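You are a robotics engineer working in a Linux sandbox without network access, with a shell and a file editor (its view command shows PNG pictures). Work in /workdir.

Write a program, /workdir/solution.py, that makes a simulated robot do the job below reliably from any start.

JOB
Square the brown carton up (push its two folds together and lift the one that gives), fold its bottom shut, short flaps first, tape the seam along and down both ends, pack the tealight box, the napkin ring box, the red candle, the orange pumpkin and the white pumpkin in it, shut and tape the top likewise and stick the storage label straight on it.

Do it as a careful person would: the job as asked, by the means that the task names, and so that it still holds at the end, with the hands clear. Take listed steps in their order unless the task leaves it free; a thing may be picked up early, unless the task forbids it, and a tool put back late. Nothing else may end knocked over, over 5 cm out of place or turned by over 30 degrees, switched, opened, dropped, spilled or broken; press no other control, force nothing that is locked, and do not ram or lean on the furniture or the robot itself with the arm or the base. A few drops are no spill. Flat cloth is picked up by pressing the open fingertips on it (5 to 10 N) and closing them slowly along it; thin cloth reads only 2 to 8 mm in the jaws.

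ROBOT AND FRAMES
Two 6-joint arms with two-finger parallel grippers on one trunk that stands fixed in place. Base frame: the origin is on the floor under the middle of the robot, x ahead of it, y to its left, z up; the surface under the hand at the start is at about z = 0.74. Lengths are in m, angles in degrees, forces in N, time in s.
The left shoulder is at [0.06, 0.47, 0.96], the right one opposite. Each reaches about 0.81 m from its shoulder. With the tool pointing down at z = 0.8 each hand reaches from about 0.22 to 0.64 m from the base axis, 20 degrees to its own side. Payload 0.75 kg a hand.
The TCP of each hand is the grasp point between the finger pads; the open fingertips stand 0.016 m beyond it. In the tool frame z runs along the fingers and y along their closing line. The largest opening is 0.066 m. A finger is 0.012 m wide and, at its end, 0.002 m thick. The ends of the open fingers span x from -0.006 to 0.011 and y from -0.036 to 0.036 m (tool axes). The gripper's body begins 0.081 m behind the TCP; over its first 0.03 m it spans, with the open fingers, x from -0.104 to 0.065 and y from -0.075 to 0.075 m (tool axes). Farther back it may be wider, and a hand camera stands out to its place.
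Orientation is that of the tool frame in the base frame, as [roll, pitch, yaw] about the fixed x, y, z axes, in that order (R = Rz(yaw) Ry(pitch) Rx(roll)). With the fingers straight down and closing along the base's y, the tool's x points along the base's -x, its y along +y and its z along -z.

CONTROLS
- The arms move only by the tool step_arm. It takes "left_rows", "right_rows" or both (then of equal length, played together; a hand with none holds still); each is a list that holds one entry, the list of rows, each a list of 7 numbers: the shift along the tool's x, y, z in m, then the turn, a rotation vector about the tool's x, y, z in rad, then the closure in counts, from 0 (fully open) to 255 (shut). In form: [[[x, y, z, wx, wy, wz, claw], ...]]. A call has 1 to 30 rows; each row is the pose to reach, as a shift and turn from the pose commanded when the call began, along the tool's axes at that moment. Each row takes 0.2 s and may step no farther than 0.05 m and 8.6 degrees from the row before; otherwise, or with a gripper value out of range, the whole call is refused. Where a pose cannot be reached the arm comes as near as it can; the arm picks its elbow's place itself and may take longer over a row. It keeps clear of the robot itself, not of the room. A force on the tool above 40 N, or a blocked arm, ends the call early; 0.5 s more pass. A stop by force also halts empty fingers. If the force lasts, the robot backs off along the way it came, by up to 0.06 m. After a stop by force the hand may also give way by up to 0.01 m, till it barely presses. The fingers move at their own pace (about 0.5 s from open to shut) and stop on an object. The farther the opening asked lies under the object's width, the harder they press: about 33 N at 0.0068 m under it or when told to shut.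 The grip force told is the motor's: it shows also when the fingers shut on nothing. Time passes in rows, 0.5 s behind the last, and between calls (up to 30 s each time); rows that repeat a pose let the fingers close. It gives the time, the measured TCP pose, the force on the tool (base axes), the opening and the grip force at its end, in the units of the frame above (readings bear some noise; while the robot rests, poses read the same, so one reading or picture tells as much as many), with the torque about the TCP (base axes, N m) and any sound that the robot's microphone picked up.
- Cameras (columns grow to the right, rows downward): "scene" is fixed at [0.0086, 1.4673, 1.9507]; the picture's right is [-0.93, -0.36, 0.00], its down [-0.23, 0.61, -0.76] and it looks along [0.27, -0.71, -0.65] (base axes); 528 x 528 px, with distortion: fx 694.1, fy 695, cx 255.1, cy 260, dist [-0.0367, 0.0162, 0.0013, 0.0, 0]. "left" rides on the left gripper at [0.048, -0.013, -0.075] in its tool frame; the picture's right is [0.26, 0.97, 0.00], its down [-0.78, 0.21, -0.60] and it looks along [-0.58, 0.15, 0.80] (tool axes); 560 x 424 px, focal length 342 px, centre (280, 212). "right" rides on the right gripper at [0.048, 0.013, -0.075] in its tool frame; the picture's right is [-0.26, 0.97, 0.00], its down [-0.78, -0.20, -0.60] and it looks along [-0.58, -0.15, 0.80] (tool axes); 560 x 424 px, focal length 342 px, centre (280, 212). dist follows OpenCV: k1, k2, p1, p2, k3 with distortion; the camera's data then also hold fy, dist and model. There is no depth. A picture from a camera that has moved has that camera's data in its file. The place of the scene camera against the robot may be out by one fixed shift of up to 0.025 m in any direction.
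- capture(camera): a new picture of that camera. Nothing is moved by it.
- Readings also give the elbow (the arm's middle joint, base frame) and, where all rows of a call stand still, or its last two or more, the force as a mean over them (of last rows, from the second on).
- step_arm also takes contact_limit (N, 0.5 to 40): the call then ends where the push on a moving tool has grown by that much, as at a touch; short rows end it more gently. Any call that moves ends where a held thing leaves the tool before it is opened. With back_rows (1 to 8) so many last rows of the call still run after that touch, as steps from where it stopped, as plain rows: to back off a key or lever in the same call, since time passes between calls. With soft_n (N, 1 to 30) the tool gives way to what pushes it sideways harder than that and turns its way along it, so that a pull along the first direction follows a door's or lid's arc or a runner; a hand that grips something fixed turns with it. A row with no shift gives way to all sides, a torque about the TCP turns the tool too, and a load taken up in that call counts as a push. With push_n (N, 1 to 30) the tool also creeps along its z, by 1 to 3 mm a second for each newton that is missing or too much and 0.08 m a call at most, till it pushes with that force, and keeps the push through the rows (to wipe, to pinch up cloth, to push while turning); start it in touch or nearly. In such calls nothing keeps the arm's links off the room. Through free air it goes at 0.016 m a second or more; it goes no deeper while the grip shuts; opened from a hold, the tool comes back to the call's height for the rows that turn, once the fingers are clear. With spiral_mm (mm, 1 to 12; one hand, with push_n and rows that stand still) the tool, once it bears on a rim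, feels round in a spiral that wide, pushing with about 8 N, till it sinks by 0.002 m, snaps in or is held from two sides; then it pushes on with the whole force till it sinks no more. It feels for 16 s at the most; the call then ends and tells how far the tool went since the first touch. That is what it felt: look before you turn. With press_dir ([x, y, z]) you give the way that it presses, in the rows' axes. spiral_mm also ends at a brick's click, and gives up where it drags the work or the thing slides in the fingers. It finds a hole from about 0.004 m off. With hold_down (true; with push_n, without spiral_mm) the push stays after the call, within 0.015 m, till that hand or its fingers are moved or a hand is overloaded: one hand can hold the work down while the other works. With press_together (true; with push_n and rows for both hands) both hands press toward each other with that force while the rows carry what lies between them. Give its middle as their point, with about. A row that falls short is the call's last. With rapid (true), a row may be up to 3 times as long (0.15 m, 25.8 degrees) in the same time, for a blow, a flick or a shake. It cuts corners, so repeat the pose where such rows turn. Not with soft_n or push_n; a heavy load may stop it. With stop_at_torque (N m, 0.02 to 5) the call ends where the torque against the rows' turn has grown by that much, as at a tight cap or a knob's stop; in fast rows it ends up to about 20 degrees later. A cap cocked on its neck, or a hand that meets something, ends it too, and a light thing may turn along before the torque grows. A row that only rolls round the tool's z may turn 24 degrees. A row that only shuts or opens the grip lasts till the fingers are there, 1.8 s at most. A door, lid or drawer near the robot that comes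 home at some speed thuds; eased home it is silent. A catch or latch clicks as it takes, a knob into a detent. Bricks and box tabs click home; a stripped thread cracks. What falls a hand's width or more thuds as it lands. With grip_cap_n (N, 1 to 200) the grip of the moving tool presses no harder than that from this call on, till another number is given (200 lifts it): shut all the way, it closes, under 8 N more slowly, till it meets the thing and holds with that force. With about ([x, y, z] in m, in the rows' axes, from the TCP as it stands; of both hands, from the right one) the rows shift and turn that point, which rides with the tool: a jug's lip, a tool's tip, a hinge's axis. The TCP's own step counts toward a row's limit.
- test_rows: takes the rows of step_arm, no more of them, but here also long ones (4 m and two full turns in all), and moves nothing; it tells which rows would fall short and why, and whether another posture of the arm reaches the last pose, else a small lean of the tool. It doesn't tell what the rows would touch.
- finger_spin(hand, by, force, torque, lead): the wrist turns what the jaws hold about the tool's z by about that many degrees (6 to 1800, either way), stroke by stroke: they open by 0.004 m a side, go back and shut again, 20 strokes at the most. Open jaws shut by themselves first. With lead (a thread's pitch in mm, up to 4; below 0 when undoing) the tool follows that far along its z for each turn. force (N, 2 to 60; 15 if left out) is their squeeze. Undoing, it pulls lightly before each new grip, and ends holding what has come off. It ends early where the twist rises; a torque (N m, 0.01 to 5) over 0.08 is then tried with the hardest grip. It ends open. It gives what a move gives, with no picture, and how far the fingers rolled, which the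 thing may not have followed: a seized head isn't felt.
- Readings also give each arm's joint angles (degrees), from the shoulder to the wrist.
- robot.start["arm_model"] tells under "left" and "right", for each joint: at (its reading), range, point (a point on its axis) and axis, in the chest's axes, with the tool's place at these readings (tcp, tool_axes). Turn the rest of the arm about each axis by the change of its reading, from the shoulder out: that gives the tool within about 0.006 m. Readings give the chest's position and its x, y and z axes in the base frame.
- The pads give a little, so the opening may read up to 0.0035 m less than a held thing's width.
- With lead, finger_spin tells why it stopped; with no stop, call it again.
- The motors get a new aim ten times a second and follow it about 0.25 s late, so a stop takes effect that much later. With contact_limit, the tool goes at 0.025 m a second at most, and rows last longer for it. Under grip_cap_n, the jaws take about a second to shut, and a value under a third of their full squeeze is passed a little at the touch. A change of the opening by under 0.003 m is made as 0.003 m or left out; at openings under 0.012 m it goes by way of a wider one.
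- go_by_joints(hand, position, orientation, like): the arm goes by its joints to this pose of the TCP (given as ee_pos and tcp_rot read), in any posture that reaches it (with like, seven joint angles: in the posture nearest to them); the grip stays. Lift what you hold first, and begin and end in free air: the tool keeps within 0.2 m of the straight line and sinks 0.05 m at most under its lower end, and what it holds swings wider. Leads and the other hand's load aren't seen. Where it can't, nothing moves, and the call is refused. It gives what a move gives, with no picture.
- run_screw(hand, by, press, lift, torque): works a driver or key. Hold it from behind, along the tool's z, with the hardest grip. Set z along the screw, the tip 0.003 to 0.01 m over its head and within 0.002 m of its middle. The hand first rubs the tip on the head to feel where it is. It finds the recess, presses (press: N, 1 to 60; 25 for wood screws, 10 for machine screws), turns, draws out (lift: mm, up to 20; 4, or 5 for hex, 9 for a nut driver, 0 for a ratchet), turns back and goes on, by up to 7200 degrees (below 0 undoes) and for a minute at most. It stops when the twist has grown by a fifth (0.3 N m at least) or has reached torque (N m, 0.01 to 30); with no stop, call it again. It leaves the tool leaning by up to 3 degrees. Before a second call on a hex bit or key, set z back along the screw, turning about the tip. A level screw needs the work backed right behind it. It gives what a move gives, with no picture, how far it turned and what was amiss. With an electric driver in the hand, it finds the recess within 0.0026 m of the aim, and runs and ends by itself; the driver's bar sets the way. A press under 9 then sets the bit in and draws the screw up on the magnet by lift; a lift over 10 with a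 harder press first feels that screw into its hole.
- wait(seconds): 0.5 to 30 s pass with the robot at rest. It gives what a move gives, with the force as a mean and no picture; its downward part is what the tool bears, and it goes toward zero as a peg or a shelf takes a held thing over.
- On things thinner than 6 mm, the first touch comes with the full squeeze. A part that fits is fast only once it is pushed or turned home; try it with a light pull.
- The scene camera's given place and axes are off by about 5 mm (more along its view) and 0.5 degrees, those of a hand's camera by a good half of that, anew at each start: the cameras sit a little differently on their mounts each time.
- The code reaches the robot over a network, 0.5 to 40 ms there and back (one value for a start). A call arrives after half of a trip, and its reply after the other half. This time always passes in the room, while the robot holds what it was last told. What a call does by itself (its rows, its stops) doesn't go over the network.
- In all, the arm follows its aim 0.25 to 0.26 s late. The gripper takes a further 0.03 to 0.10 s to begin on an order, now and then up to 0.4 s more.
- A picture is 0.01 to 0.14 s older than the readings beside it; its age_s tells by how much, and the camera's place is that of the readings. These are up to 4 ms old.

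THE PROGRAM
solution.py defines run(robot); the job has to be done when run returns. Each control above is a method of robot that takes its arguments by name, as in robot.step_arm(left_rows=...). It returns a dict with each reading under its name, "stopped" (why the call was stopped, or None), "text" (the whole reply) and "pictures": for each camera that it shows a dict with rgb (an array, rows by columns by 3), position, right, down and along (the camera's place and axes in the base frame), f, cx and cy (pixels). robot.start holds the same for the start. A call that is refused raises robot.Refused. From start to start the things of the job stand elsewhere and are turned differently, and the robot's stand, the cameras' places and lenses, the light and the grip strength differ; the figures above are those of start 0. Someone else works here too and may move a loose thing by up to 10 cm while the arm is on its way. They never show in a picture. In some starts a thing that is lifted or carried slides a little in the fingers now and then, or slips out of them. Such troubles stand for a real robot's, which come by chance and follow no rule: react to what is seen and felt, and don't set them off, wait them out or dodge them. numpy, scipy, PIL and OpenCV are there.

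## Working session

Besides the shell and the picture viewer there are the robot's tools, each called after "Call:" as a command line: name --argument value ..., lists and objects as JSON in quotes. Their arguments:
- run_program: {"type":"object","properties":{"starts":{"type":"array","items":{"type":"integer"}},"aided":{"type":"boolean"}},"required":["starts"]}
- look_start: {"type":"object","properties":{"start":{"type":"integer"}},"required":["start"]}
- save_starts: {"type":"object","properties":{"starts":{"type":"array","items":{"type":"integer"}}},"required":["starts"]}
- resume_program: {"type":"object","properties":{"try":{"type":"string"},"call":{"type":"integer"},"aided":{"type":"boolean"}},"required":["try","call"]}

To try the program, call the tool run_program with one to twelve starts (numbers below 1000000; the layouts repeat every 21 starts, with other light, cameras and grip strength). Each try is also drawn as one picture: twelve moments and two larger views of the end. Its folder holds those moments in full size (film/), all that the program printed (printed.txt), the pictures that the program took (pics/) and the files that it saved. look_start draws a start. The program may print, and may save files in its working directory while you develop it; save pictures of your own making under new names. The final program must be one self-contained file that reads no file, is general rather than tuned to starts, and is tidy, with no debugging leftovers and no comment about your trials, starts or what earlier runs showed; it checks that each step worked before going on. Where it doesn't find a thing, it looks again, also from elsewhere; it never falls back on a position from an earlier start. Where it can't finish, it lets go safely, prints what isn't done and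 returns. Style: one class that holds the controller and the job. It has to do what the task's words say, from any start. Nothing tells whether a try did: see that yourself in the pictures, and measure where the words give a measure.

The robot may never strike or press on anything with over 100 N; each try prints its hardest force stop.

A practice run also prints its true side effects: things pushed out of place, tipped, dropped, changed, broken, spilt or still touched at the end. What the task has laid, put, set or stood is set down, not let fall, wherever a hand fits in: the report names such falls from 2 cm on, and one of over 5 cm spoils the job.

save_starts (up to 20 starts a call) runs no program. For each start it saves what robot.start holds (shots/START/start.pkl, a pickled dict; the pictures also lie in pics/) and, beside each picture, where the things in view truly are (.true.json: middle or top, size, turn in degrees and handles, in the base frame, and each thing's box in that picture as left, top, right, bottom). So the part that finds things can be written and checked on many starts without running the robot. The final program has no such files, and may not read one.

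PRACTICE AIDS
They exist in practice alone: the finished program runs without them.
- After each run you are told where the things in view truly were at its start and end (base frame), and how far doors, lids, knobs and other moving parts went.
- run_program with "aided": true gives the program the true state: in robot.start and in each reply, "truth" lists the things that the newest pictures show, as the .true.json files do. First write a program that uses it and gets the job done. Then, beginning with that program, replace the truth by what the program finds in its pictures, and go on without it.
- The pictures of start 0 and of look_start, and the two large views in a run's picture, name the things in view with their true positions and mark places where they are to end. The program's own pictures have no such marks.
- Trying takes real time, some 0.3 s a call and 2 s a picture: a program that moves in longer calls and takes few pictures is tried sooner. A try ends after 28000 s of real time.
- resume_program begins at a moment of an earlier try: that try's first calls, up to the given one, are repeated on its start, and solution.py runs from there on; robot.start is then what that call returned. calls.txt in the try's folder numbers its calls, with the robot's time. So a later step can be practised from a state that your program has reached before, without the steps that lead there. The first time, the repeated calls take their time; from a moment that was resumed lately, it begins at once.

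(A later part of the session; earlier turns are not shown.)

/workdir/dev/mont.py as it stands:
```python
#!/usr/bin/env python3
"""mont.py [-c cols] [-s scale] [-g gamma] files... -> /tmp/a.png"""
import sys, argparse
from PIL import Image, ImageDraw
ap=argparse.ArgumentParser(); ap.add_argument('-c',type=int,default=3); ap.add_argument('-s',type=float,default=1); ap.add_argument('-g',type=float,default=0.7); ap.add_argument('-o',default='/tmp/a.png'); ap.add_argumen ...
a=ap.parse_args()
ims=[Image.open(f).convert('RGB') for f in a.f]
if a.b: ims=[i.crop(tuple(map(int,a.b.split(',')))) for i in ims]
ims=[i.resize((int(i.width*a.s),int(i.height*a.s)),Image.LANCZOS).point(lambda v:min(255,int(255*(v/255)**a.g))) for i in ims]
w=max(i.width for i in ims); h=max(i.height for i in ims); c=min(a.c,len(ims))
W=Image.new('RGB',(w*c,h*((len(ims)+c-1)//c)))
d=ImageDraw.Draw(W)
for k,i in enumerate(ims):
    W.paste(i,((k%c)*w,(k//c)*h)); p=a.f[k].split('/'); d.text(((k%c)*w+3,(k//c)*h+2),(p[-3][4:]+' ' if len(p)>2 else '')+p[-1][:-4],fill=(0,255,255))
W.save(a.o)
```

View /tmp/a.png

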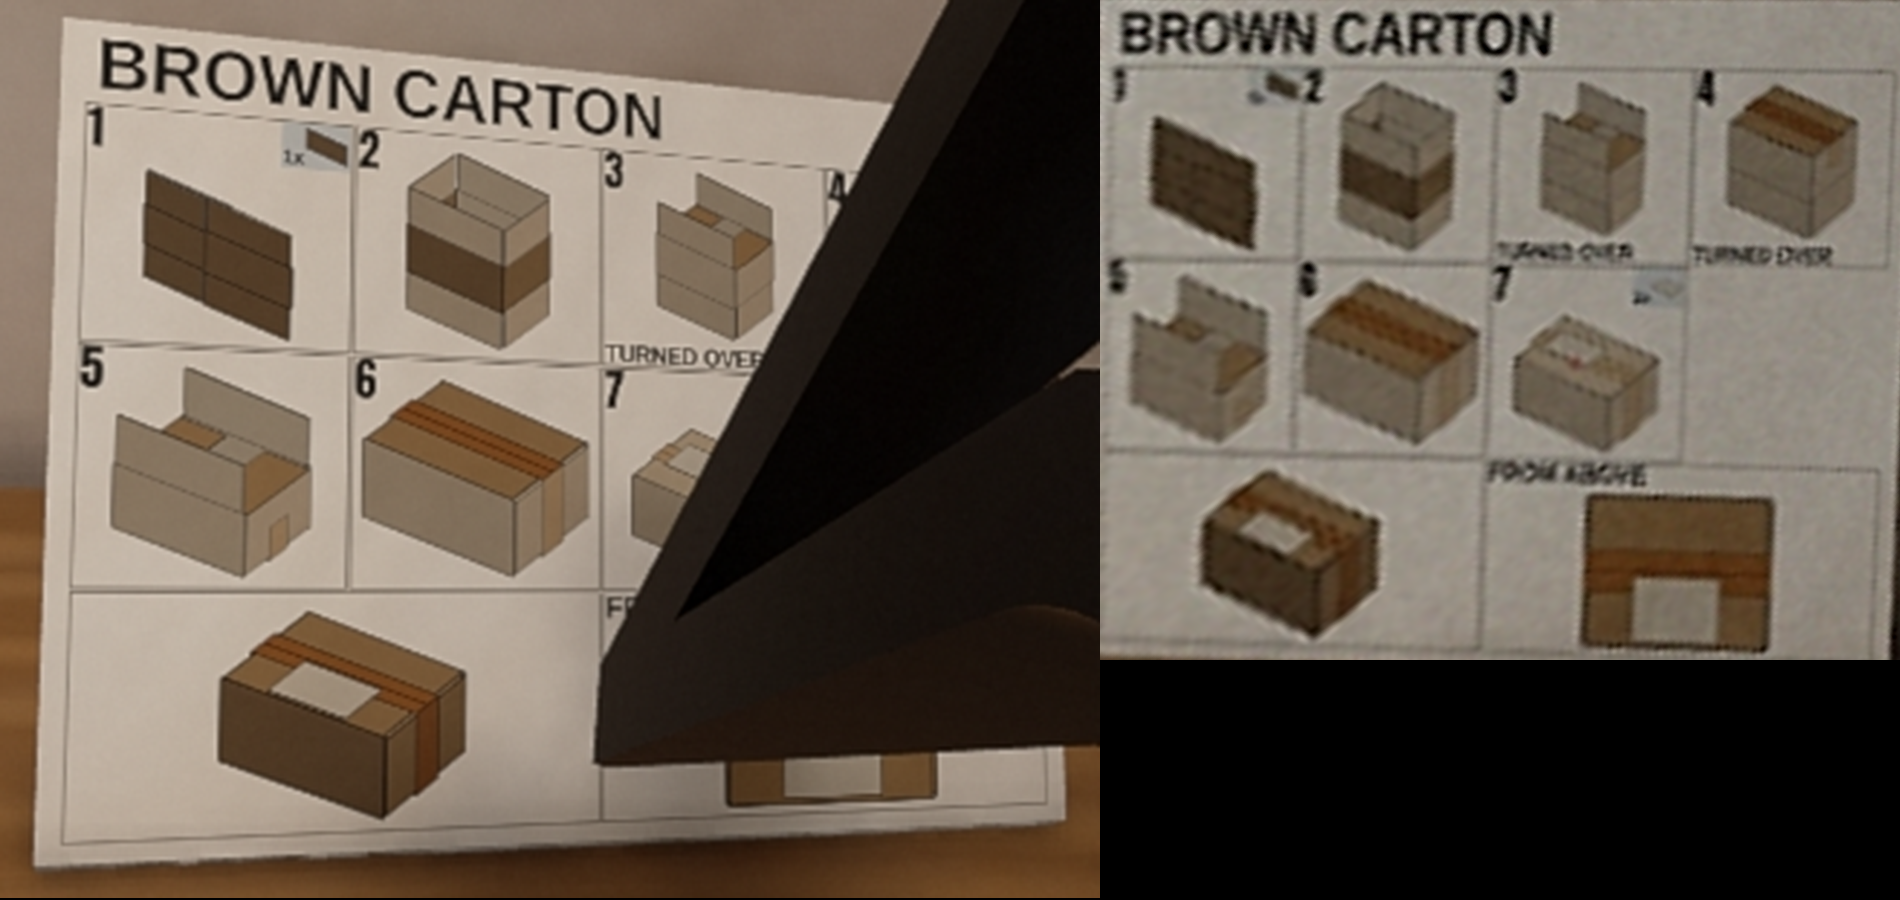

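```bash
cd /workdir
cat > dev/kin.py <<'E'
import numpy as np
from scipy.spatial.transform import Rotation
SIDE={'left':-1.0,'right':1.0}
SHOULDER={'left':np.array([0.06,0.47,0.96]),'right':np.array([0.06,-0.47,0.96])}
LIM=np.radians([[-175,175],[-104,70],[2,178],[-175,175],[-105,126],[-175,175]])
TOOL=0.1997
def rx(a): c,s=np.cos(a),np.sin(a); return np.array([[1,0,0],[0,c,-s],[0,s,c]])
def ry(a): c,s=np.cos(a),np.sin(a); return np.array([[c,0,s],[0,1,0],[-s,0,c]])
def rz(a): c,s=np.cos(a),np.sin(a); return np.array([[c,-s,0],[s,c,0],[0,0,1]])
def unit(v): v=np.asarray(v,float); return v/np.linalg.norm(v)
def chain(h,q):
    s=SIDE[h]; S=SHOULDER[h]
    R1=rz(s*q[0]); R2=R1@ry(q[1]); R3=R2@ry(q[2]); R4=R3@rz(s*q[3]); R5=R4@ry(q[4]); R6=R5@rz(s*q[5])
    E=S+R2@[0.0595,0,0.3]; W=E+0.3*R3[:,2]
    return np.array([S,S,E,W,W,W]), np.array([[0,0,s],R1[:,1],R1[:,1],s*R3[:,2],R4[:,1],s*R5[:,2]]), W+TOOL*R6[:,2], R6
def fk(h,q): return chain(h,q)[2:]
def ik(h,p,R,near=None,flip=None):
    s=SIDE[h]; w=np.asarray(p)-TOOL*R[:,2]-SHOULDER[h]
    a=np.arctan2(w[1],w[0]); r=np.hypot(w[0],w[1]); d=np.hypot(r,w[2])
    l1=np.hypot(0.0595,0.3); b=np.arctan2(0.0595,0.3)
    c=(d*d-l1*l1-0.09)/(2*l1*0.3)
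    e=np.arccos(np.clip(c,-1,1))
    q2=np.arctan2(r,w[2])-np.arctan2(0.3*np.sin(e),l1+0.3*np.cos(e))-b; q3=e+b
    M=(rz(a)@ry(q2+q3)).T@R
    out=[]
    for f in ((1,-1) if flip is None else (flip,)):
        q5=f*np.arccos(np.clip(M[2,2],-1,1)); q4=np.arctan2(f*M[1,2],f*M[0,2])
        N=(rz(q4)@ry(q5)).T@M
        out.append(np.array([s*a,q2,q3,s*q4,q5,s*np.arctan2(N[1,0],N[0,0])]))
    ref=np.array([0,0,0,0,1,0]) if near is None else near
    q=min(out,key=lambda q:np.abs(q-ref)[3:(5 if near is None else 6)].sum())
    return q,(c<1 and (q>LIM[:,0]).all() and (q<LIM[:,1]).all())
def cam_mount(h):
    s=SIDE[h]
    C=rz(s*np.radians(15))@np.array([[0,1,0],[-0.8,0,-0.6],[-0.6,0,0.8]]).T
    return np.array([0.048,0.013*s,-0.075]),C
E
cat > solution.py <<'E'
import sys; sys.path.insert(0,'/workdir/dev')
from kin import *
import pickle, time
def run(robot):
    T={x['name']:x for x in robot.start['truth']}
    ins=T['brown carton inside']; yaw=np.radians(ins['yaw']+90)
    c=np.array(ins['top'])+rz(yaw)@[0.05,-0.085,0]; c[2]=0.75
    rng=np.random.default_rng(int(c[0]*1e4))
    D=ry(np.pi); log=[]
    def go(h,p,R):
        return robot.go_by_joints(hand=h,position=list(map(float,p)),orientation=list(map(float,Rotation.from_matrix(R).as_euler('xyz',degrees=True))))
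    park={'left':np.array([0.3,0.5,1.0]),'right':np.array([0.3,-0.5,1.0])}
    for h in park: go(h,park[h],D)
    log.append(dict(scene=robot.capture(camera='scene')))
    for h in park:
        q=ik(h,park[h],D)[0]; q0=q.copy(); m,C=cam_mount(h)
        def mv(q,q1,hold=0):
            n=int(np.ceil(max(np.abs(q1-q).sum()/0.14,np.abs(q1-q)[:3].sum()/0.06,1)))
            path=[q+(q1-q)*k/n for k in range(1,n+1)]+[q1]*hold
            while path:
                p0,R0=fk(h,q); rows=[]
                for qq in path[:30]:
                    p,R=fk(h,qq); rows.append([*map(float,R0.T@(p-p0)),*map(float,Rotation.from_matrix(R0.T@R).as_rotvec()),0])
                r=robot.step_arm(**{h+'_rows':[rows]}); r.pop('truth',0)
                log.append(dict(h=h,q0=q,q=qq,r=r,n=len(rows))); q=qq; path=path[30:]
            return q
        k=0
        while k<22:
            az=rng.uniform(-np.pi,np.pi); el=rng.uniform(0.8,1.5); d=rng.uniform(0.3,0.45)
            eye=c+d*np.array([np.cos(az)*np.cos(el),np.sin(az)*np.cos(el),np.sin(el)])
            a=unit(c-eye); r_=unit(np.cross(a,rng.normal(size=3)))
            R=np.array([r_,np.cross(a,r_),a]).T@rx(-0.3)@C.T; p=eye-R@m
            q1,ok=ik(h,p,R,flip=1)
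            if not ok or p[2]<0.9 or p[0]>c[0]+0.1 or abs(q1[3])>1.8 or q1[4]<0.35 or q1[4]>2 or abs(q1[5])>2.6 or q1[2]<0.5 or q1[2]>2.4 or q1[1]<-0.6 or not 0<q1[0]<1.4 or (p-TOOL*R[:,2])[2]<1.0 or p[0]<0.22 or abs(p[1])>0.35 or p[1]*SIDE[h]>0.2: continue
            q=mv(q,q1,2); k+=1
            log[-1]['pic']=robot.capture(camera=h)['pictures'][h]
            q=mv(q,q+rng.normal(size=6)*0.02,0)
            if k%3==0:
                log[-1]['pic']=robot.capture(camera=h)['pictures'][h]
                q=mv(q,q,3)
        q=mv(q,q0)
    pickle.dump(dict(log=log,T=T),open('log.pkl','wb'))
    print([l['r']['stopped'] for l in log if 'r' in l and l['r']['stopped']])
E
```

```text
(no output)
```

Call:
run_program --starts '[5,1,15]' --aided true

```text
start 5: the program ran to its end; ended at 412 s after 189 calls; force stops 0; side effects: none; picture: runs/004_start5/film.png
truly, at the start (base frame, m): brown carton middle [0.45, -0.015, 0.742], turned -90.0 degrees; tealight box middle [0.5, 0.196, 0.758], turned 86.0 degrees; brown carton inside top [0.4, -0.015, 0.828], turned -90.0 degrees; napkin ring box middle [0.525, 0.389, 0.76], turned -142.0 degrees; red candle middle [0.638, 0.074, 0.761], turned 150.0 degrees; orange pumpkin middle [0.412, 0.186, 0.762], turned -51.0 degrees; white pumpkin middle [0.377, 0.388, 0.762], turned 151.0 degrees; storage label middle [0.675, -0.44, 0.815], turned -90.0 degrees; brown carton back bottom flap middle [0.351, -0.185, 0.752], turned to 0.0 degrees (shut 90.0, open 0.0); brown carton front bottom flap middle [0.351, -0.015, 0.742], turned to 0.0 degrees (shut 90.0, open 0.0); brown carton right bottom flap middle [0.355, -0.22, 0.745], turned to -0.0 degrees (shut 90.0, open 0.0); brown carton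 left bottom flap middle [0.355, 0.02, 0.749], turned to 0.0 degrees (shut 90.0, open 0.0); brown carton back wall middle [0.45, -0.185, 0.752], turned to 178.0 degrees (shut 90.0, open 0.0); brown carton left wall middle [0.45, 0.02, 0.749], turned to 2.0 degrees (shut 90.0, open 0.0); brown carton right wall middle [0.45, -0.22, 0.745], turned to 2.0 degrees (shut 90.0, open 0.0); brown carton back top flap middle [0.549, -0.185, 0.752], turned to 0.0 degrees (shut 90.0, open 0.0)
truly, at the end (base frame, m): tealight box middle [0.5, 0.196, 0.758], turned 86.0 degrees; brown carton inside top [0.4, -0.015, 0.828], turned -90.0 degrees; napkin ring box middle [0.525, 0.389, 0.76], turned -142.0 degrees; red candle middle [0.638, 0.074, 0.761], turned 150.0 degrees; orange pumpkin middle [0.412, 0.186, 0.762], turned -51.0 degrees; white pumpkin middle [0.377, 0.388, 0.762], turned 151.0 degrees; storage label middle [0.675, -0.44, 0.815], turned -90.0 degrees; red tape gun middle [0.429, -0.456, 0.769], turned 10.0 degrees; brown carton right bottom flap middle [0.355, -0.22, 0.745], turned to -0.0 degrees (shut 90.0, open 0.0); brown carton back bottom flap middle [0.351, -0.185, 0.752], turned to 0.0 degrees (shut 90.0, open 0.0); brown carton right wall middle [0.45, -0.22, 0.745], turned to 2.0 degrees (shut 90.0, open 0.0); brown carton back wall middle [0.45, -0.185, 0.752], turned to 178.0 degrees (shut 90.0, open 0.0); brown carton right top flap middle [0.545, -0.22, 0.745], turned to -0.0 degrees (shut 90.0, open 0.0)
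truly, parts that move: brown carton back bottom flap turns from 90 (shut) to 0 (open) degrees: 0 at the start, 0 to 0 on the way, 0 at the end; brown carton front bottom flap turns from 90 (shut) to 0 (open) degrees: 0 at the start, 0 to 0 on the way, 0 at the end; brown carton right bottom flap turns from 90 (shut) to 0 (open) degrees: -0 at the start, -0 to -0 on the way, -0 at the end; brown carton left bottom flap turns from 90 (shut) to 0 (open) degrees: 0 at the start, 0 to 0 on the way, 0 at the end; brown carton back wall turns from 90 (shut) to 0 (open) degrees: 178 at the start, 178 to 178 on the way, 178 at the end; brown carton left wall turns from 90 (shut) to 0 (open) degrees: 2 at the start, 2 to 2 on the way, 2 at the end; brown carton right wall turns from 90 (shut) to 0 (open) degrees: 2 at the start, 2 to 2 on the way, 2 at the end; brown carton back top flap turns from 90 (shut) to 0 (open) degrees: 0 at the start, 0 to 0 on the way, 0 at the end
[]

start 1: the program ran to its end; ended at 355 s after 185 calls; force stops 0; side effects: none; picture: runs/004_start1/film.png
truly, at the start (base frame, m): brown carton middle [0.45, 0.085, 0.742], turned -90.0 degrees; tealight box middle [0.555, 0.48, 0.758], turned -160.0 degrees; brown carton inside top [0.4, 0.085, 0.828], turned -90.0 degrees; napkin ring box middle [0.46, 0.36, 0.76], turned 80.0 degrees; red candle middle [0.641, 0.157, 0.761], turned 159.0 degrees; orange pumpkin middle [0.371, 0.466, 0.762], turned -78.0 degrees; white pumpkin middle [0.514, 0.253, 0.762], turned 175.0 degrees; storage label middle [0.675, -0.34, 0.815], turned -90.0 degrees; brown carton back bottom flap middle [0.351, -0.085, 0.752], turned to 0.0 degrees (shut 90.0, open 0.0); brown carton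 front bottom flap middle [0.351, 0.085, 0.742], turned to 0.0 degrees (shut 90.0, open 0.0); brown carton back wall middle [0.45, -0.085, 0.752], turned to 178.0 degrees (shut 90.0, open 0.0); brown carton left bottom flap middle [0.355, 0.12, 0.749], turned to 0.0 degrees (shut 90.0, open 0.0); brown carton left wall middle [0.45, 0.12, 0.749], turned to 2.0 degrees (shut 90.0, open 0.0); brown carton back top flap middle [0.549, -0.085, 0.752], turned to 0.0 degrees (shut 90.0, open 0.0); brown carton front top flap middle [0.549, 0.085, 0.742], turned to 0.0 degrees (shut 90.0, open 0.0); brown carton left top flap middle [0.545, 0.12, 0.749], turned to 0.0 degrees (shut 90.0, open 0.0)
truly, at the end (base frame, m): brown carton middle [0.45, 0.085, 0.742], turned -90.0 degrees; tealight box middle [0.555, 0.48, 0.758], turned -160.0 degrees; brown carton inside top [0.4, 0.085, 0.828], turned -90.0 degrees; napkin ring box middle [0.46, 0.36, 0.76], turned 80.0 degrees; red candle middle [0.641, 0.157, 0.761], turned 159.0 degrees; orange pumpkin middle [0.371, 0.466, 0.762], turned -78.0 degrees; white pumpkin middle [0.514, 0.253, 0.762], turned 175.0 degrees; storage label middle [0.675, -0.34, 0.815], turned -90.0 degrees; red tape gun middle [0.429, -0.356, 0.769], turned 10.0 degrees
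truly, parts that move: brown carton back bottom flap turns from 90 (shut) to 0 (open) degrees: 0 at the start, 0 to 0 on the way, 0 at the end; brown carton front bottom flap turns from 90 (shut) to 0 (open) degrees: 0 at the start, 0 to 0 on the way, 0 at the end; brown carton back wall turns from 90 (shut) to 0 (open) degrees: 178 at the start, 178 to 178 on the way, 178 at the end; brown carton left bottom flap turns from 90 (shut) to 0 (open) degrees: 0 at the start, 0 to 0 on the way, 0 at the end; brown carton left wall turns from 90 (shut) to 0 (open) degrees: 2 at the start, 2 to 2 on the way, 2 at the end; brown carton back top flap turns from 90 (shut) to 0 (open) degrees: 0 at the start, 0 to 0 on the way, 0 at the end; brown carton front top flap turns from 90 (shut) to 0 (open) degrees: 0 at the start, 0 to 0 on the way, 0 at the end; brown carton left top flap turns from 90 (shut) to 0 (open) degrees: 0 at the start, 0 to 0 on the way, 0 at the end
[]

start 15: the program ran to its end; ended at 360 s after 185 calls; force stops 0; side effects: none; picture: runs/004_start15/film.png
truly, at the start (base frame, m): brown carton middle [0.45, 0.085, 0.742], turned -90.0 degrees; tealight box middle [0.649, 0.204, 0.758], turned -11.0 degrees; brown carton inside top [0.4, 0.085, 0.828], turned -90.0 degrees; napkin ring box middle [0.511, 0.484, 0.76], turned -28.0 degrees; red candle middle [0.639, 0.375, 0.761], turned 73.0 degrees; orange pumpkin middle [0.489, 0.307, 0.762], turned -167.0 degrees; white pumpkin middle [0.638, 0.295, 0.762], turned 14.0 degrees; storage label middle [0.675, -0.34, 0.815], turned -90.0 degrees; brown carton back bottom flap middle [0.351, -0.085, 0.752], turned to 0.0 degrees (shut 90.0, open 0.0); brown carton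 front bottom flap middle [0.351, 0.085, 0.742], turned to 0.0 degrees (shut 90.0, open 0.0); brown carton left bottom flap middle [0.355, 0.12, 0.749], turned to 0.0 degrees (shut 90.0, open 0.0); brown carton back wall middle [0.45, -0.085, 0.752], turned to 178.0 degrees (shut 90.0, open 0.0); brown carton left wall middle [0.45, 0.12, 0.749], turned to 2.0 degrees (shut 90.0, open 0.0); brown carton back top flap middle [0.549, -0.085, 0.752], turned to 0.0 degrees (shut 90.0, open 0.0); brown carton front top flap middle [0.549, 0.085, 0.742], turned to 0.0 degrees (shut 90.0, open 0.0); brown carton left top flap middle [0.545, 0.12, 0.749], turned to 0.0 degrees (shut 90.0, open 0.0)
truly, at the end (base frame, m): brown carton middle [0.45, 0.085, 0.742], turned -90.0 degrees; tealight box middle [0.649, 0.204, 0.758], turned -11.0 degrees; brown carton inside top [0.4, 0.085, 0.828], turned -90.0 degrees; napkin ring box middle [0.511, 0.484, 0.76], turned -28.0 degrees; red candle middle [0.639, 0.375, 0.761], turned 73.0 degrees; orange pumpkin middle [0.489, 0.307, 0.762], turned -167.0 degrees; white pumpkin middle [0.638, 0.295, 0.762], turned 14.0 degrees; storage label middle [0.675, -0.34, 0.815], turned -90.0 degrees; red tape gun middle [0.429, -0.356, 0.769], turned 10.0 degrees
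truly, parts that move: brown carton back bottom flap turns from 90 (shut) to 0 (open) degrees: 0 at the start, 0 to 0 on the way, 0 at the end; brown carton front bottom flap turns from 90 (shut) to 0 (open) degrees: 0 at the start, 0 to 0 on the way, 0 at the end; brown carton left bottom flap turns from 90 (shut) to 0 (open) degrees: 0 at the start, 0 to 0 on the way, 0 at the end; brown carton back wall turns from 90 (shut) to 0 (open) degrees: 178 at the start, 178 to 178 on the way, 178 at the end; brown carton left wall turns from 90 (shut) to 0 (open) degrees: 2 at the start, 2 to 2 on the way, 2 at the end; brown carton back top flap turns from 90 (shut) to 0 (open) degrees: 0 at the start, 0 to 0 on the way, 0 at the end; brown carton front top flap turns from 90 (shut) to 0 (open) degrees: 0 at the start, 0 to 0 on the way, 0 at the end; brown carton left top flap turns from 90 (shut) to 0 (open) degrees: 0 at the start, 0 to 0 on the way, 0 at the end
[]
```

```bash
cd /workdir; cat > /tmp/s.py <<'E'
import sys; sys.path.insert(0,'/workdir/dev')
from kin import *
import pickle
np.set_printoptions(precision=3,suppress=True,linewidth=170)
def meas(h,r,near):
    return ik(h,r[h+'_ee_pos'],Rotation.from_euler('xyz',r[h+'_tcp_rot'],degrees=True).as_matrix(),near)[0]
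def feats(h,q):
    P,A,p,R=chain(h,q); g=np.array([0,0,-1.])
    up=P[2]-P[1]; fo=P[3]-P[2]
    F=np.zeros((6,5))
    for j in range(6):
        t=lambda v: A[j]@np.cross(v,g)
        F[j]=[t(up)/.3*(j<2),t(fo)/.3*(j<3),t(R[:,2]),t(R[:,0]),t(np.cross(A[1],up))/.3*(j<2)]
    return F
for st in [5,1,15]:
  L=pickle.load(open(f'runs/004_start{st}/log.pkl','rb'))['log']
  for h in SIDE:
    l=[x for x in L if x.get('h')==h and x['n']>5 and 'pic' in x]
    e=np.degrees([meas(h,x['r'],x['q'])-x['q'] for x in l]); d=np.array([x['q']-x['q0'] for x in l]); F=np.array([feats(h,x['q']) for x in l])
    for j in range(6):
        ok=np.abs(d[:,j])>0.04
        X=np.c_[F[:,j],np.sign(d[:,j])][ok]; c=np.linalg.lstsq(X,e[ok,j],rcond=1e-6)[0]
        print(st,h,j,c,(e[ok,j]-X@c).std().round(3),ok.sum())
L=[x for x in L if x.get('h')=='right']
for x in L[:16]: print(x['n'],x['r']['time'],np.degrees(x['q']-x['q0']),np.degrees(meas('right',x['r'],x['q'])-x['q']),x['r']['right_force'])
E
python3 /tmp/s.py; dev/mont.py -c 5 -s 0.65 $(ls runs/004_start5/pics/*t.png | sed -n '3~3p' | head -20)
```

```text
5 left 0 [ 0.     0.     0.     0.     0.    -0.087] 0.064 18
5 left 1 [ 1.086  0.43   0.804 -0.018 -0.376 -0.877] 0.126 20
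5 left 2 [ 0.     0.719 -0.399 -0.04   0.    -0.338] 0.357 20
5 left 3 [ 0.    -0.     0.438 -0.036  0.    -0.088] 0.141 19
5 left 4 [ 0.     0.     0.205  0.105  0.    -0.155] 0.263 20
5 left 5 [ 0.     0.     0.    -0.214  0.    -0.314] 0.221 21
5 right 0 [ 0.     0.     0.     0.     0.    -0.138] 0.099 17
5 right 1 [ 1.327 -1.873 -0.782  0.236  2.623 -0.684] 0.085 16
5 right 2 [ 0.     0.439 -0.542 -0.152  0.    -0.325] 0.237 18
5 right 3 [ 0.     0.     0.37  -0.035  0.    -0.232] 0.145 20
5 right 4 [ 0.     0.     0.499  0.083  0.    -0.177] 0.195 19
5 right 5 [ 0.     0.    -0.     0.025  0.    -0.169] 0.217 20
1 left 0 [ 0.     0.     0.     0.     0.    -0.107] 0.084 14
1 left 1 [ 0.774  0.196 -0.679  0.185  0.644 -0.79 ] 0.134 15
1 left 2 [ 0.     0.904 -0.748  0.025  0.    -0.395] 0.196 16
1 left 3 [ 0.     0.     0.408 -0.098  0.    -0.138] 0.16 18
1 left 4 [ 0.    -0.     0.088  0.059  0.    -0.23 ] 0.193 16
1 left 5 [ 0.     0.    -0.    -0.048  0.    -0.181] 0.215 19
1 right 0 [ 0.    0.    0.    0.    0.   -0.09] 0.059 15
1 right 1 [ 0.726 -0.373 -0.4    0.158  1.288 -0.657] 0.096 15
1 right 2 [ 0.     0.525  0.074 -0.091  0.    -0.476] 0.197 16
1 right 3 [ 0.     0.     0.583  0.158  0.    -0.068] 0.174 17
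1 right 4 [ 0.    -0.     0.132  0.033  0.    -0.12 ] 0.16 17
1 right 5 [ 0.    -0.    -0.    -0.346  0.    -0.11 ] 0.211 18
15 left 0 [ 0.     0.     0.     0.     0.    -0.065] 0.12 14
15 left 1 [ 1.031 -1.13  -0.814  0.218  1.991 -0.76 ] 0.197 15
15 left 2 [ 0.     0.546  0.228 -0.215  0.    -0.49 ] 0.215 16
15 left 3 [ 0.    -0.     0.429  0.003  0.    -0.004] 0.166 18
15 left 4 [ 0.     0.    -0.121  0.177  0.    -0.277] 0.172 16
15 left 5 [ 0.     0.    -0.    -0.327  0.    -0.213] 0.204 19
15 right 0 [ 0.     0.     0.     0.     0.    -0.085] 0.09 15
15 right 1 [ 0.774  0.366  0.307 -0.024  0.065 -0.648] 0.089 15
15 right 2 [ 0.     0.557  0.236  0.041  0.    -0.407] 0.147 16
15 right 3 [ 0.     0.     0.47  -0.08   0.    -0.181] 0.146 17
15 right 4 [ 0.    -0.     0.182  0.008  0.    -0.16 ] 0.116 17
15 right 5 [ 0.    -0.    -0.    -0.103  0.    -0.208] 0.202 18
30 192.8 [ 26.298  30.691 -23.644  35.638 -21.193  97.516] [ 0.023  0.015  0.979 -0.518  0.149 -0.032] [-4.1, -1.6, -0.3]
11 195.5 [ 7.889  9.207 -7.093 10.692 -6.358 29.255] [-0.096  0.071  1.044 -0.47   0.233  0.001] [-4.3, -2.9, 0.0]
2 196.5 [ 0.807  0.868  2.423 -0.832 -1.196 -0.096] [-0.132  0.081  0.263 -0.131 -0.058  0.036] [-0.3, -0.2, 2.6]
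21 201.3 [ 35.813   2.761 -11.2   -59.58    5.515 -32.617] [-0.034  0.286  0.926  0.28  -0.01   0.3  ] [-2.8, -6.6, -0.8]
1 202.2 [-1.028 -0.372  1.077  0.63  -0.454 -1.082] [ 0.116  0.674  0.286  0.031  0.193 -0.031] [0.6, 3.1, 1.8]
21 206.9 [-19.566 -13.915  20.394  41.939 -13.85  -39.579] [ 0.088  1.502  0.101 -0.168  0.181  0.268] [4.6, 4.6, -0.2]
1 207.7 [ 0.184 -0.614  0.674 -1.071  0.168  0.605] [-0.062  1.297  0.367  0.06  -0.106  0.025] [5.7, 3.9, -0.7]
4 209.1 [0. 0. 0. 0. 0. 0.] [-0.045  1.312  0.329 -0.067 -0.019  0.143] [4.6, 4.4, -1.0]
18 213.3 [  0.151   8.761 -20.9   -14.895  25.341 -52.112] [-0.071  0.099  1.172  0.088 -0.246  0.059] [-4.9, -3.3, -1.2]
1 214.1 [-0.722  0.522 -0.85   0.887  1.275 -0.386] [ 0.204  0.005  1.245 -0.416 -0.407  0.268] [-5.1, -4.5, -1.8]
22 219.0 [ 20.07    7.453  -0.234 -44.741 -10.336 -76.512] [-0.01   0.302  0.868  0.322  0.357  0.416] [-2.0, -5.2, 1.1]
2 220.0 [ 1.691 -1.096  1.324  1.52   0.19  -0.525] [-0.042  1.352  0.031 -0.232  0.162  0.429] [2.2, 4.5, -0.3]
30 226.6 [-33.02   18.713 -49.58   43.224  39.295 -26.293] [ 0.143  0.306  1.12  -0.368 -0.102 -0.01 ] [-8.7, -4.9, -3.8]
3 227.7 [-1.101  0.624 -1.653  1.441  1.31  -0.876] [-0.014  0.046  1.531 -0.381 -0.347  0.223] [-10.0, -4.7, -3.5]
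2 228.7 [ 0.392  0.531  1.288 -1.816  2.905 -1.755] [-0.245 -0.296  1.349  0.077 -1.039 -0.053] [0.8, 0.5, 2.5]
4 230.1 [0. 0. 0. 0. 0. 0.] [-0.254 -0.326  1.424  0.076 -1.08  -0.072] [-0.3, 0.0, 1.9]
```

View /tmp/a.png

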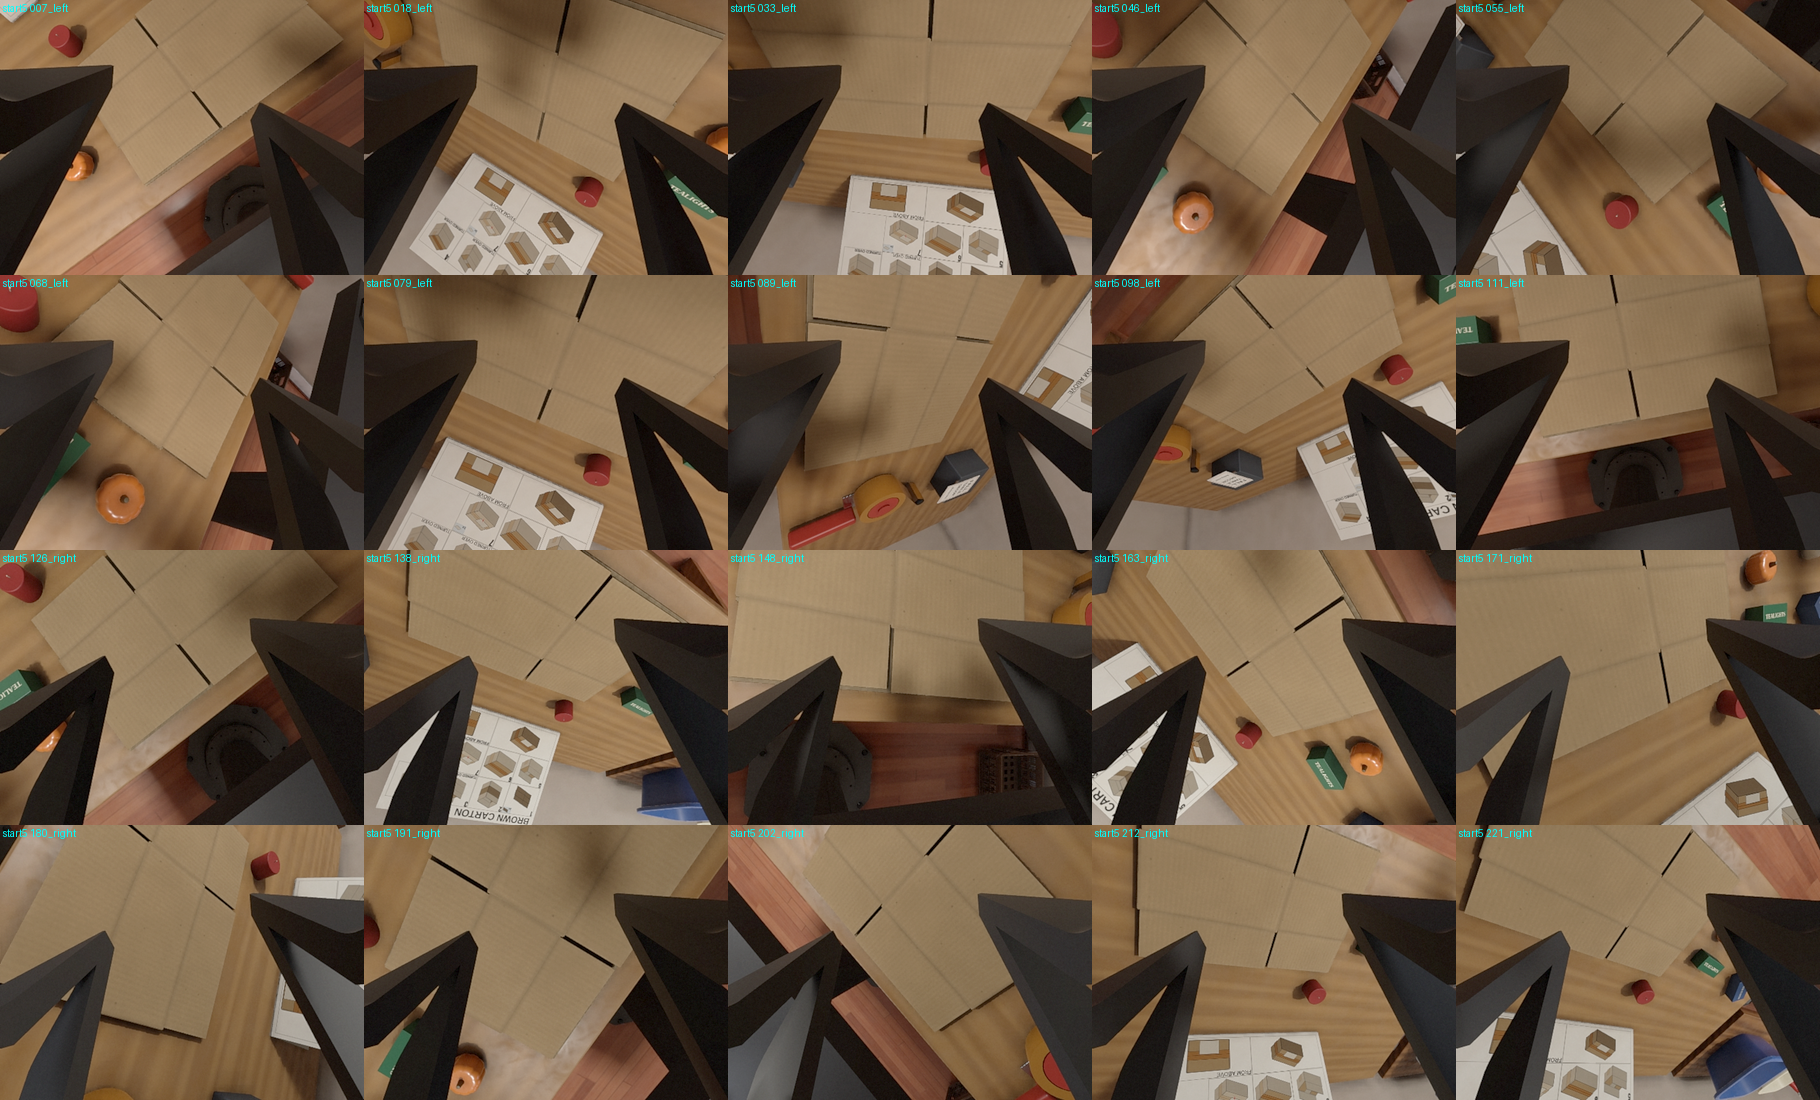

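```bash
cd /workdir; cat > /tmp/s.py <<'E'
import sys; sys.path.insert(0,'/workdir/dev')
from kin import *
import pickle, cv2
np.set_printoptions(precision=4,suppress=True,linewidth=170)
ims=[]
for st in [5,1,15]:
  D=pickle.load(open(f'runs/004_start{st}/log.pkl','rb')); L=D['log']
  c=np.array(D['T']['brown carton inside']['top'])+[0.05,0,0]; c[2]=0
  segs=[]
  for x in (-0.14,-0.0555,0.0555,0.14): segs.append([(x,-0.29,0.754),(x,-0.05,0.754)])
  for x in (-0.136,-0.052,0.052,0.136): segs.append([(x,-0.05,0.754),(x,0.12,0.748)])
  for y,z in ((-0.29,0.754),(-0.05,0.754),(0.12,0.748)): segs.append([(-0.14,y,z),(0.14,y,z)])
  for h in SIDE:
    l=[x for x in L if x.get('h')==h and 'pic' in x]
    for x in l[:1]:
        P=x['pic']; r=x['r']; R=Rotation.from_euler('xyz',r[h+'_tcp_rot'],degrees=True).as_matrix()
        C=np.array([P['right'],P['down'],P['along']])
        print(st,h,R.T@(P['position']-np.array(r[h+'_ee_pos'])),(C@R).ravel(),P['f'],P['cx'],P['cy'],P.get('dist'))
    for x in l[2:3]:
        P=x['pic']; im=cv2.cvtColor((255*(P['rgb']/255)**0.7).astype(np.uint8),cv2.COLOR_RGB2BGR); C=np.array([P['right'],P['down'],P['along']])
        for s in segs:
            v=(np.array(s)+c-P['position'])@C.T; u=v[:,:2]/v[:,2:]*P['f']+[P['cx'],P['cy']]
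            cv2.line(im,tuple(u[0].astype(int)),tuple(u[1].astype(int)),(255,0,0),1)
        ims.append(im)
cv2.imwrite('/tmp/a.png',np.vstack([np.hstack(ims[0::2]),np.hstack(ims[1::2])]))
for i in range(20):
    s=pickle.load(open(f'shots/{i}/start.pkl','rb'))['pictures']; print(i,[(s[c]['f'],s[c]['cx'],s[c]['cy'],s[c]['rgb'].shape[:2]) for c in s]) if i<5 else 0
E
python3 /tmp/s.py
```

```text
5 left [ 0.0478 -0.0135 -0.0752] [ 0.257   0.9664  0.0007 -0.7752  0.2066 -0.5969 -0.5771  0.1529  0.8022] 341.8 280.0 212.0 None
5 right [ 0.0481  0.0135 -0.0742] [-0.2551  0.9669  0.     -0.7759 -0.2047 -0.5967 -0.577  -0.1523  0.8024] 341.8 280.0 212.0 None
1 left [ 0.0481 -0.0137 -0.0754] [ 0.2548  0.967   0.0001 -0.7754  0.2043 -0.5975 -0.5777  0.1522  0.8019] 341.8 280.0 212.0 None
1 right [ 0.048   0.0138 -0.0743] [-0.2569  0.9665 -0.     -0.7764 -0.2065 -0.5955 -0.5755 -0.153   0.8034] 341.8 280.0 212.0 None
15 left [ 0.0482 -0.0139 -0.0755] [ 0.2559  0.9667  0.0012 -0.7756  0.2061 -0.5967 -0.577   0.1518  0.8024] 341.8 280.0 212.0 None
15 right [ 0.048   0.0135 -0.0744] [-0.256   0.9667 -0.0013 -0.7759 -0.2061 -0.5962 -0.5766 -0.1516  0.8028] 341.8 280.0 212.0 None
0 [(694.1, 255.1, 260.0, (528, 528)), (341.8, 280.0, 212.0, (424, 560)), (341.8, 280.0, 212.0, (424, 560))]
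1 [(694.1, 255.1, 260.0, (528, 528)), (341.8, 280.0, 212.0, (424, 560)), (341.8, 280.0, 212.0, (424, 560))]
2 [(497.6, 255.1, 260.0, (528, 528)), (341.8, 280.0, 212.0, (424, 560)), (341.8, 280.0, 212.0, (424, 560))]
3 [(420.8, 255.1, 260.0, (528, 528)), (341.8, 280.0, 212.0, (424, 560)), (341.8, 280.0, 212.0, (424, 560))]
4 [(694.1, 255.1, 260.0, (528, 528)), (341.8, 280.0, 212.0, (424, 560)), (341.8, 280.0, 212.0, (424, 560))]
```

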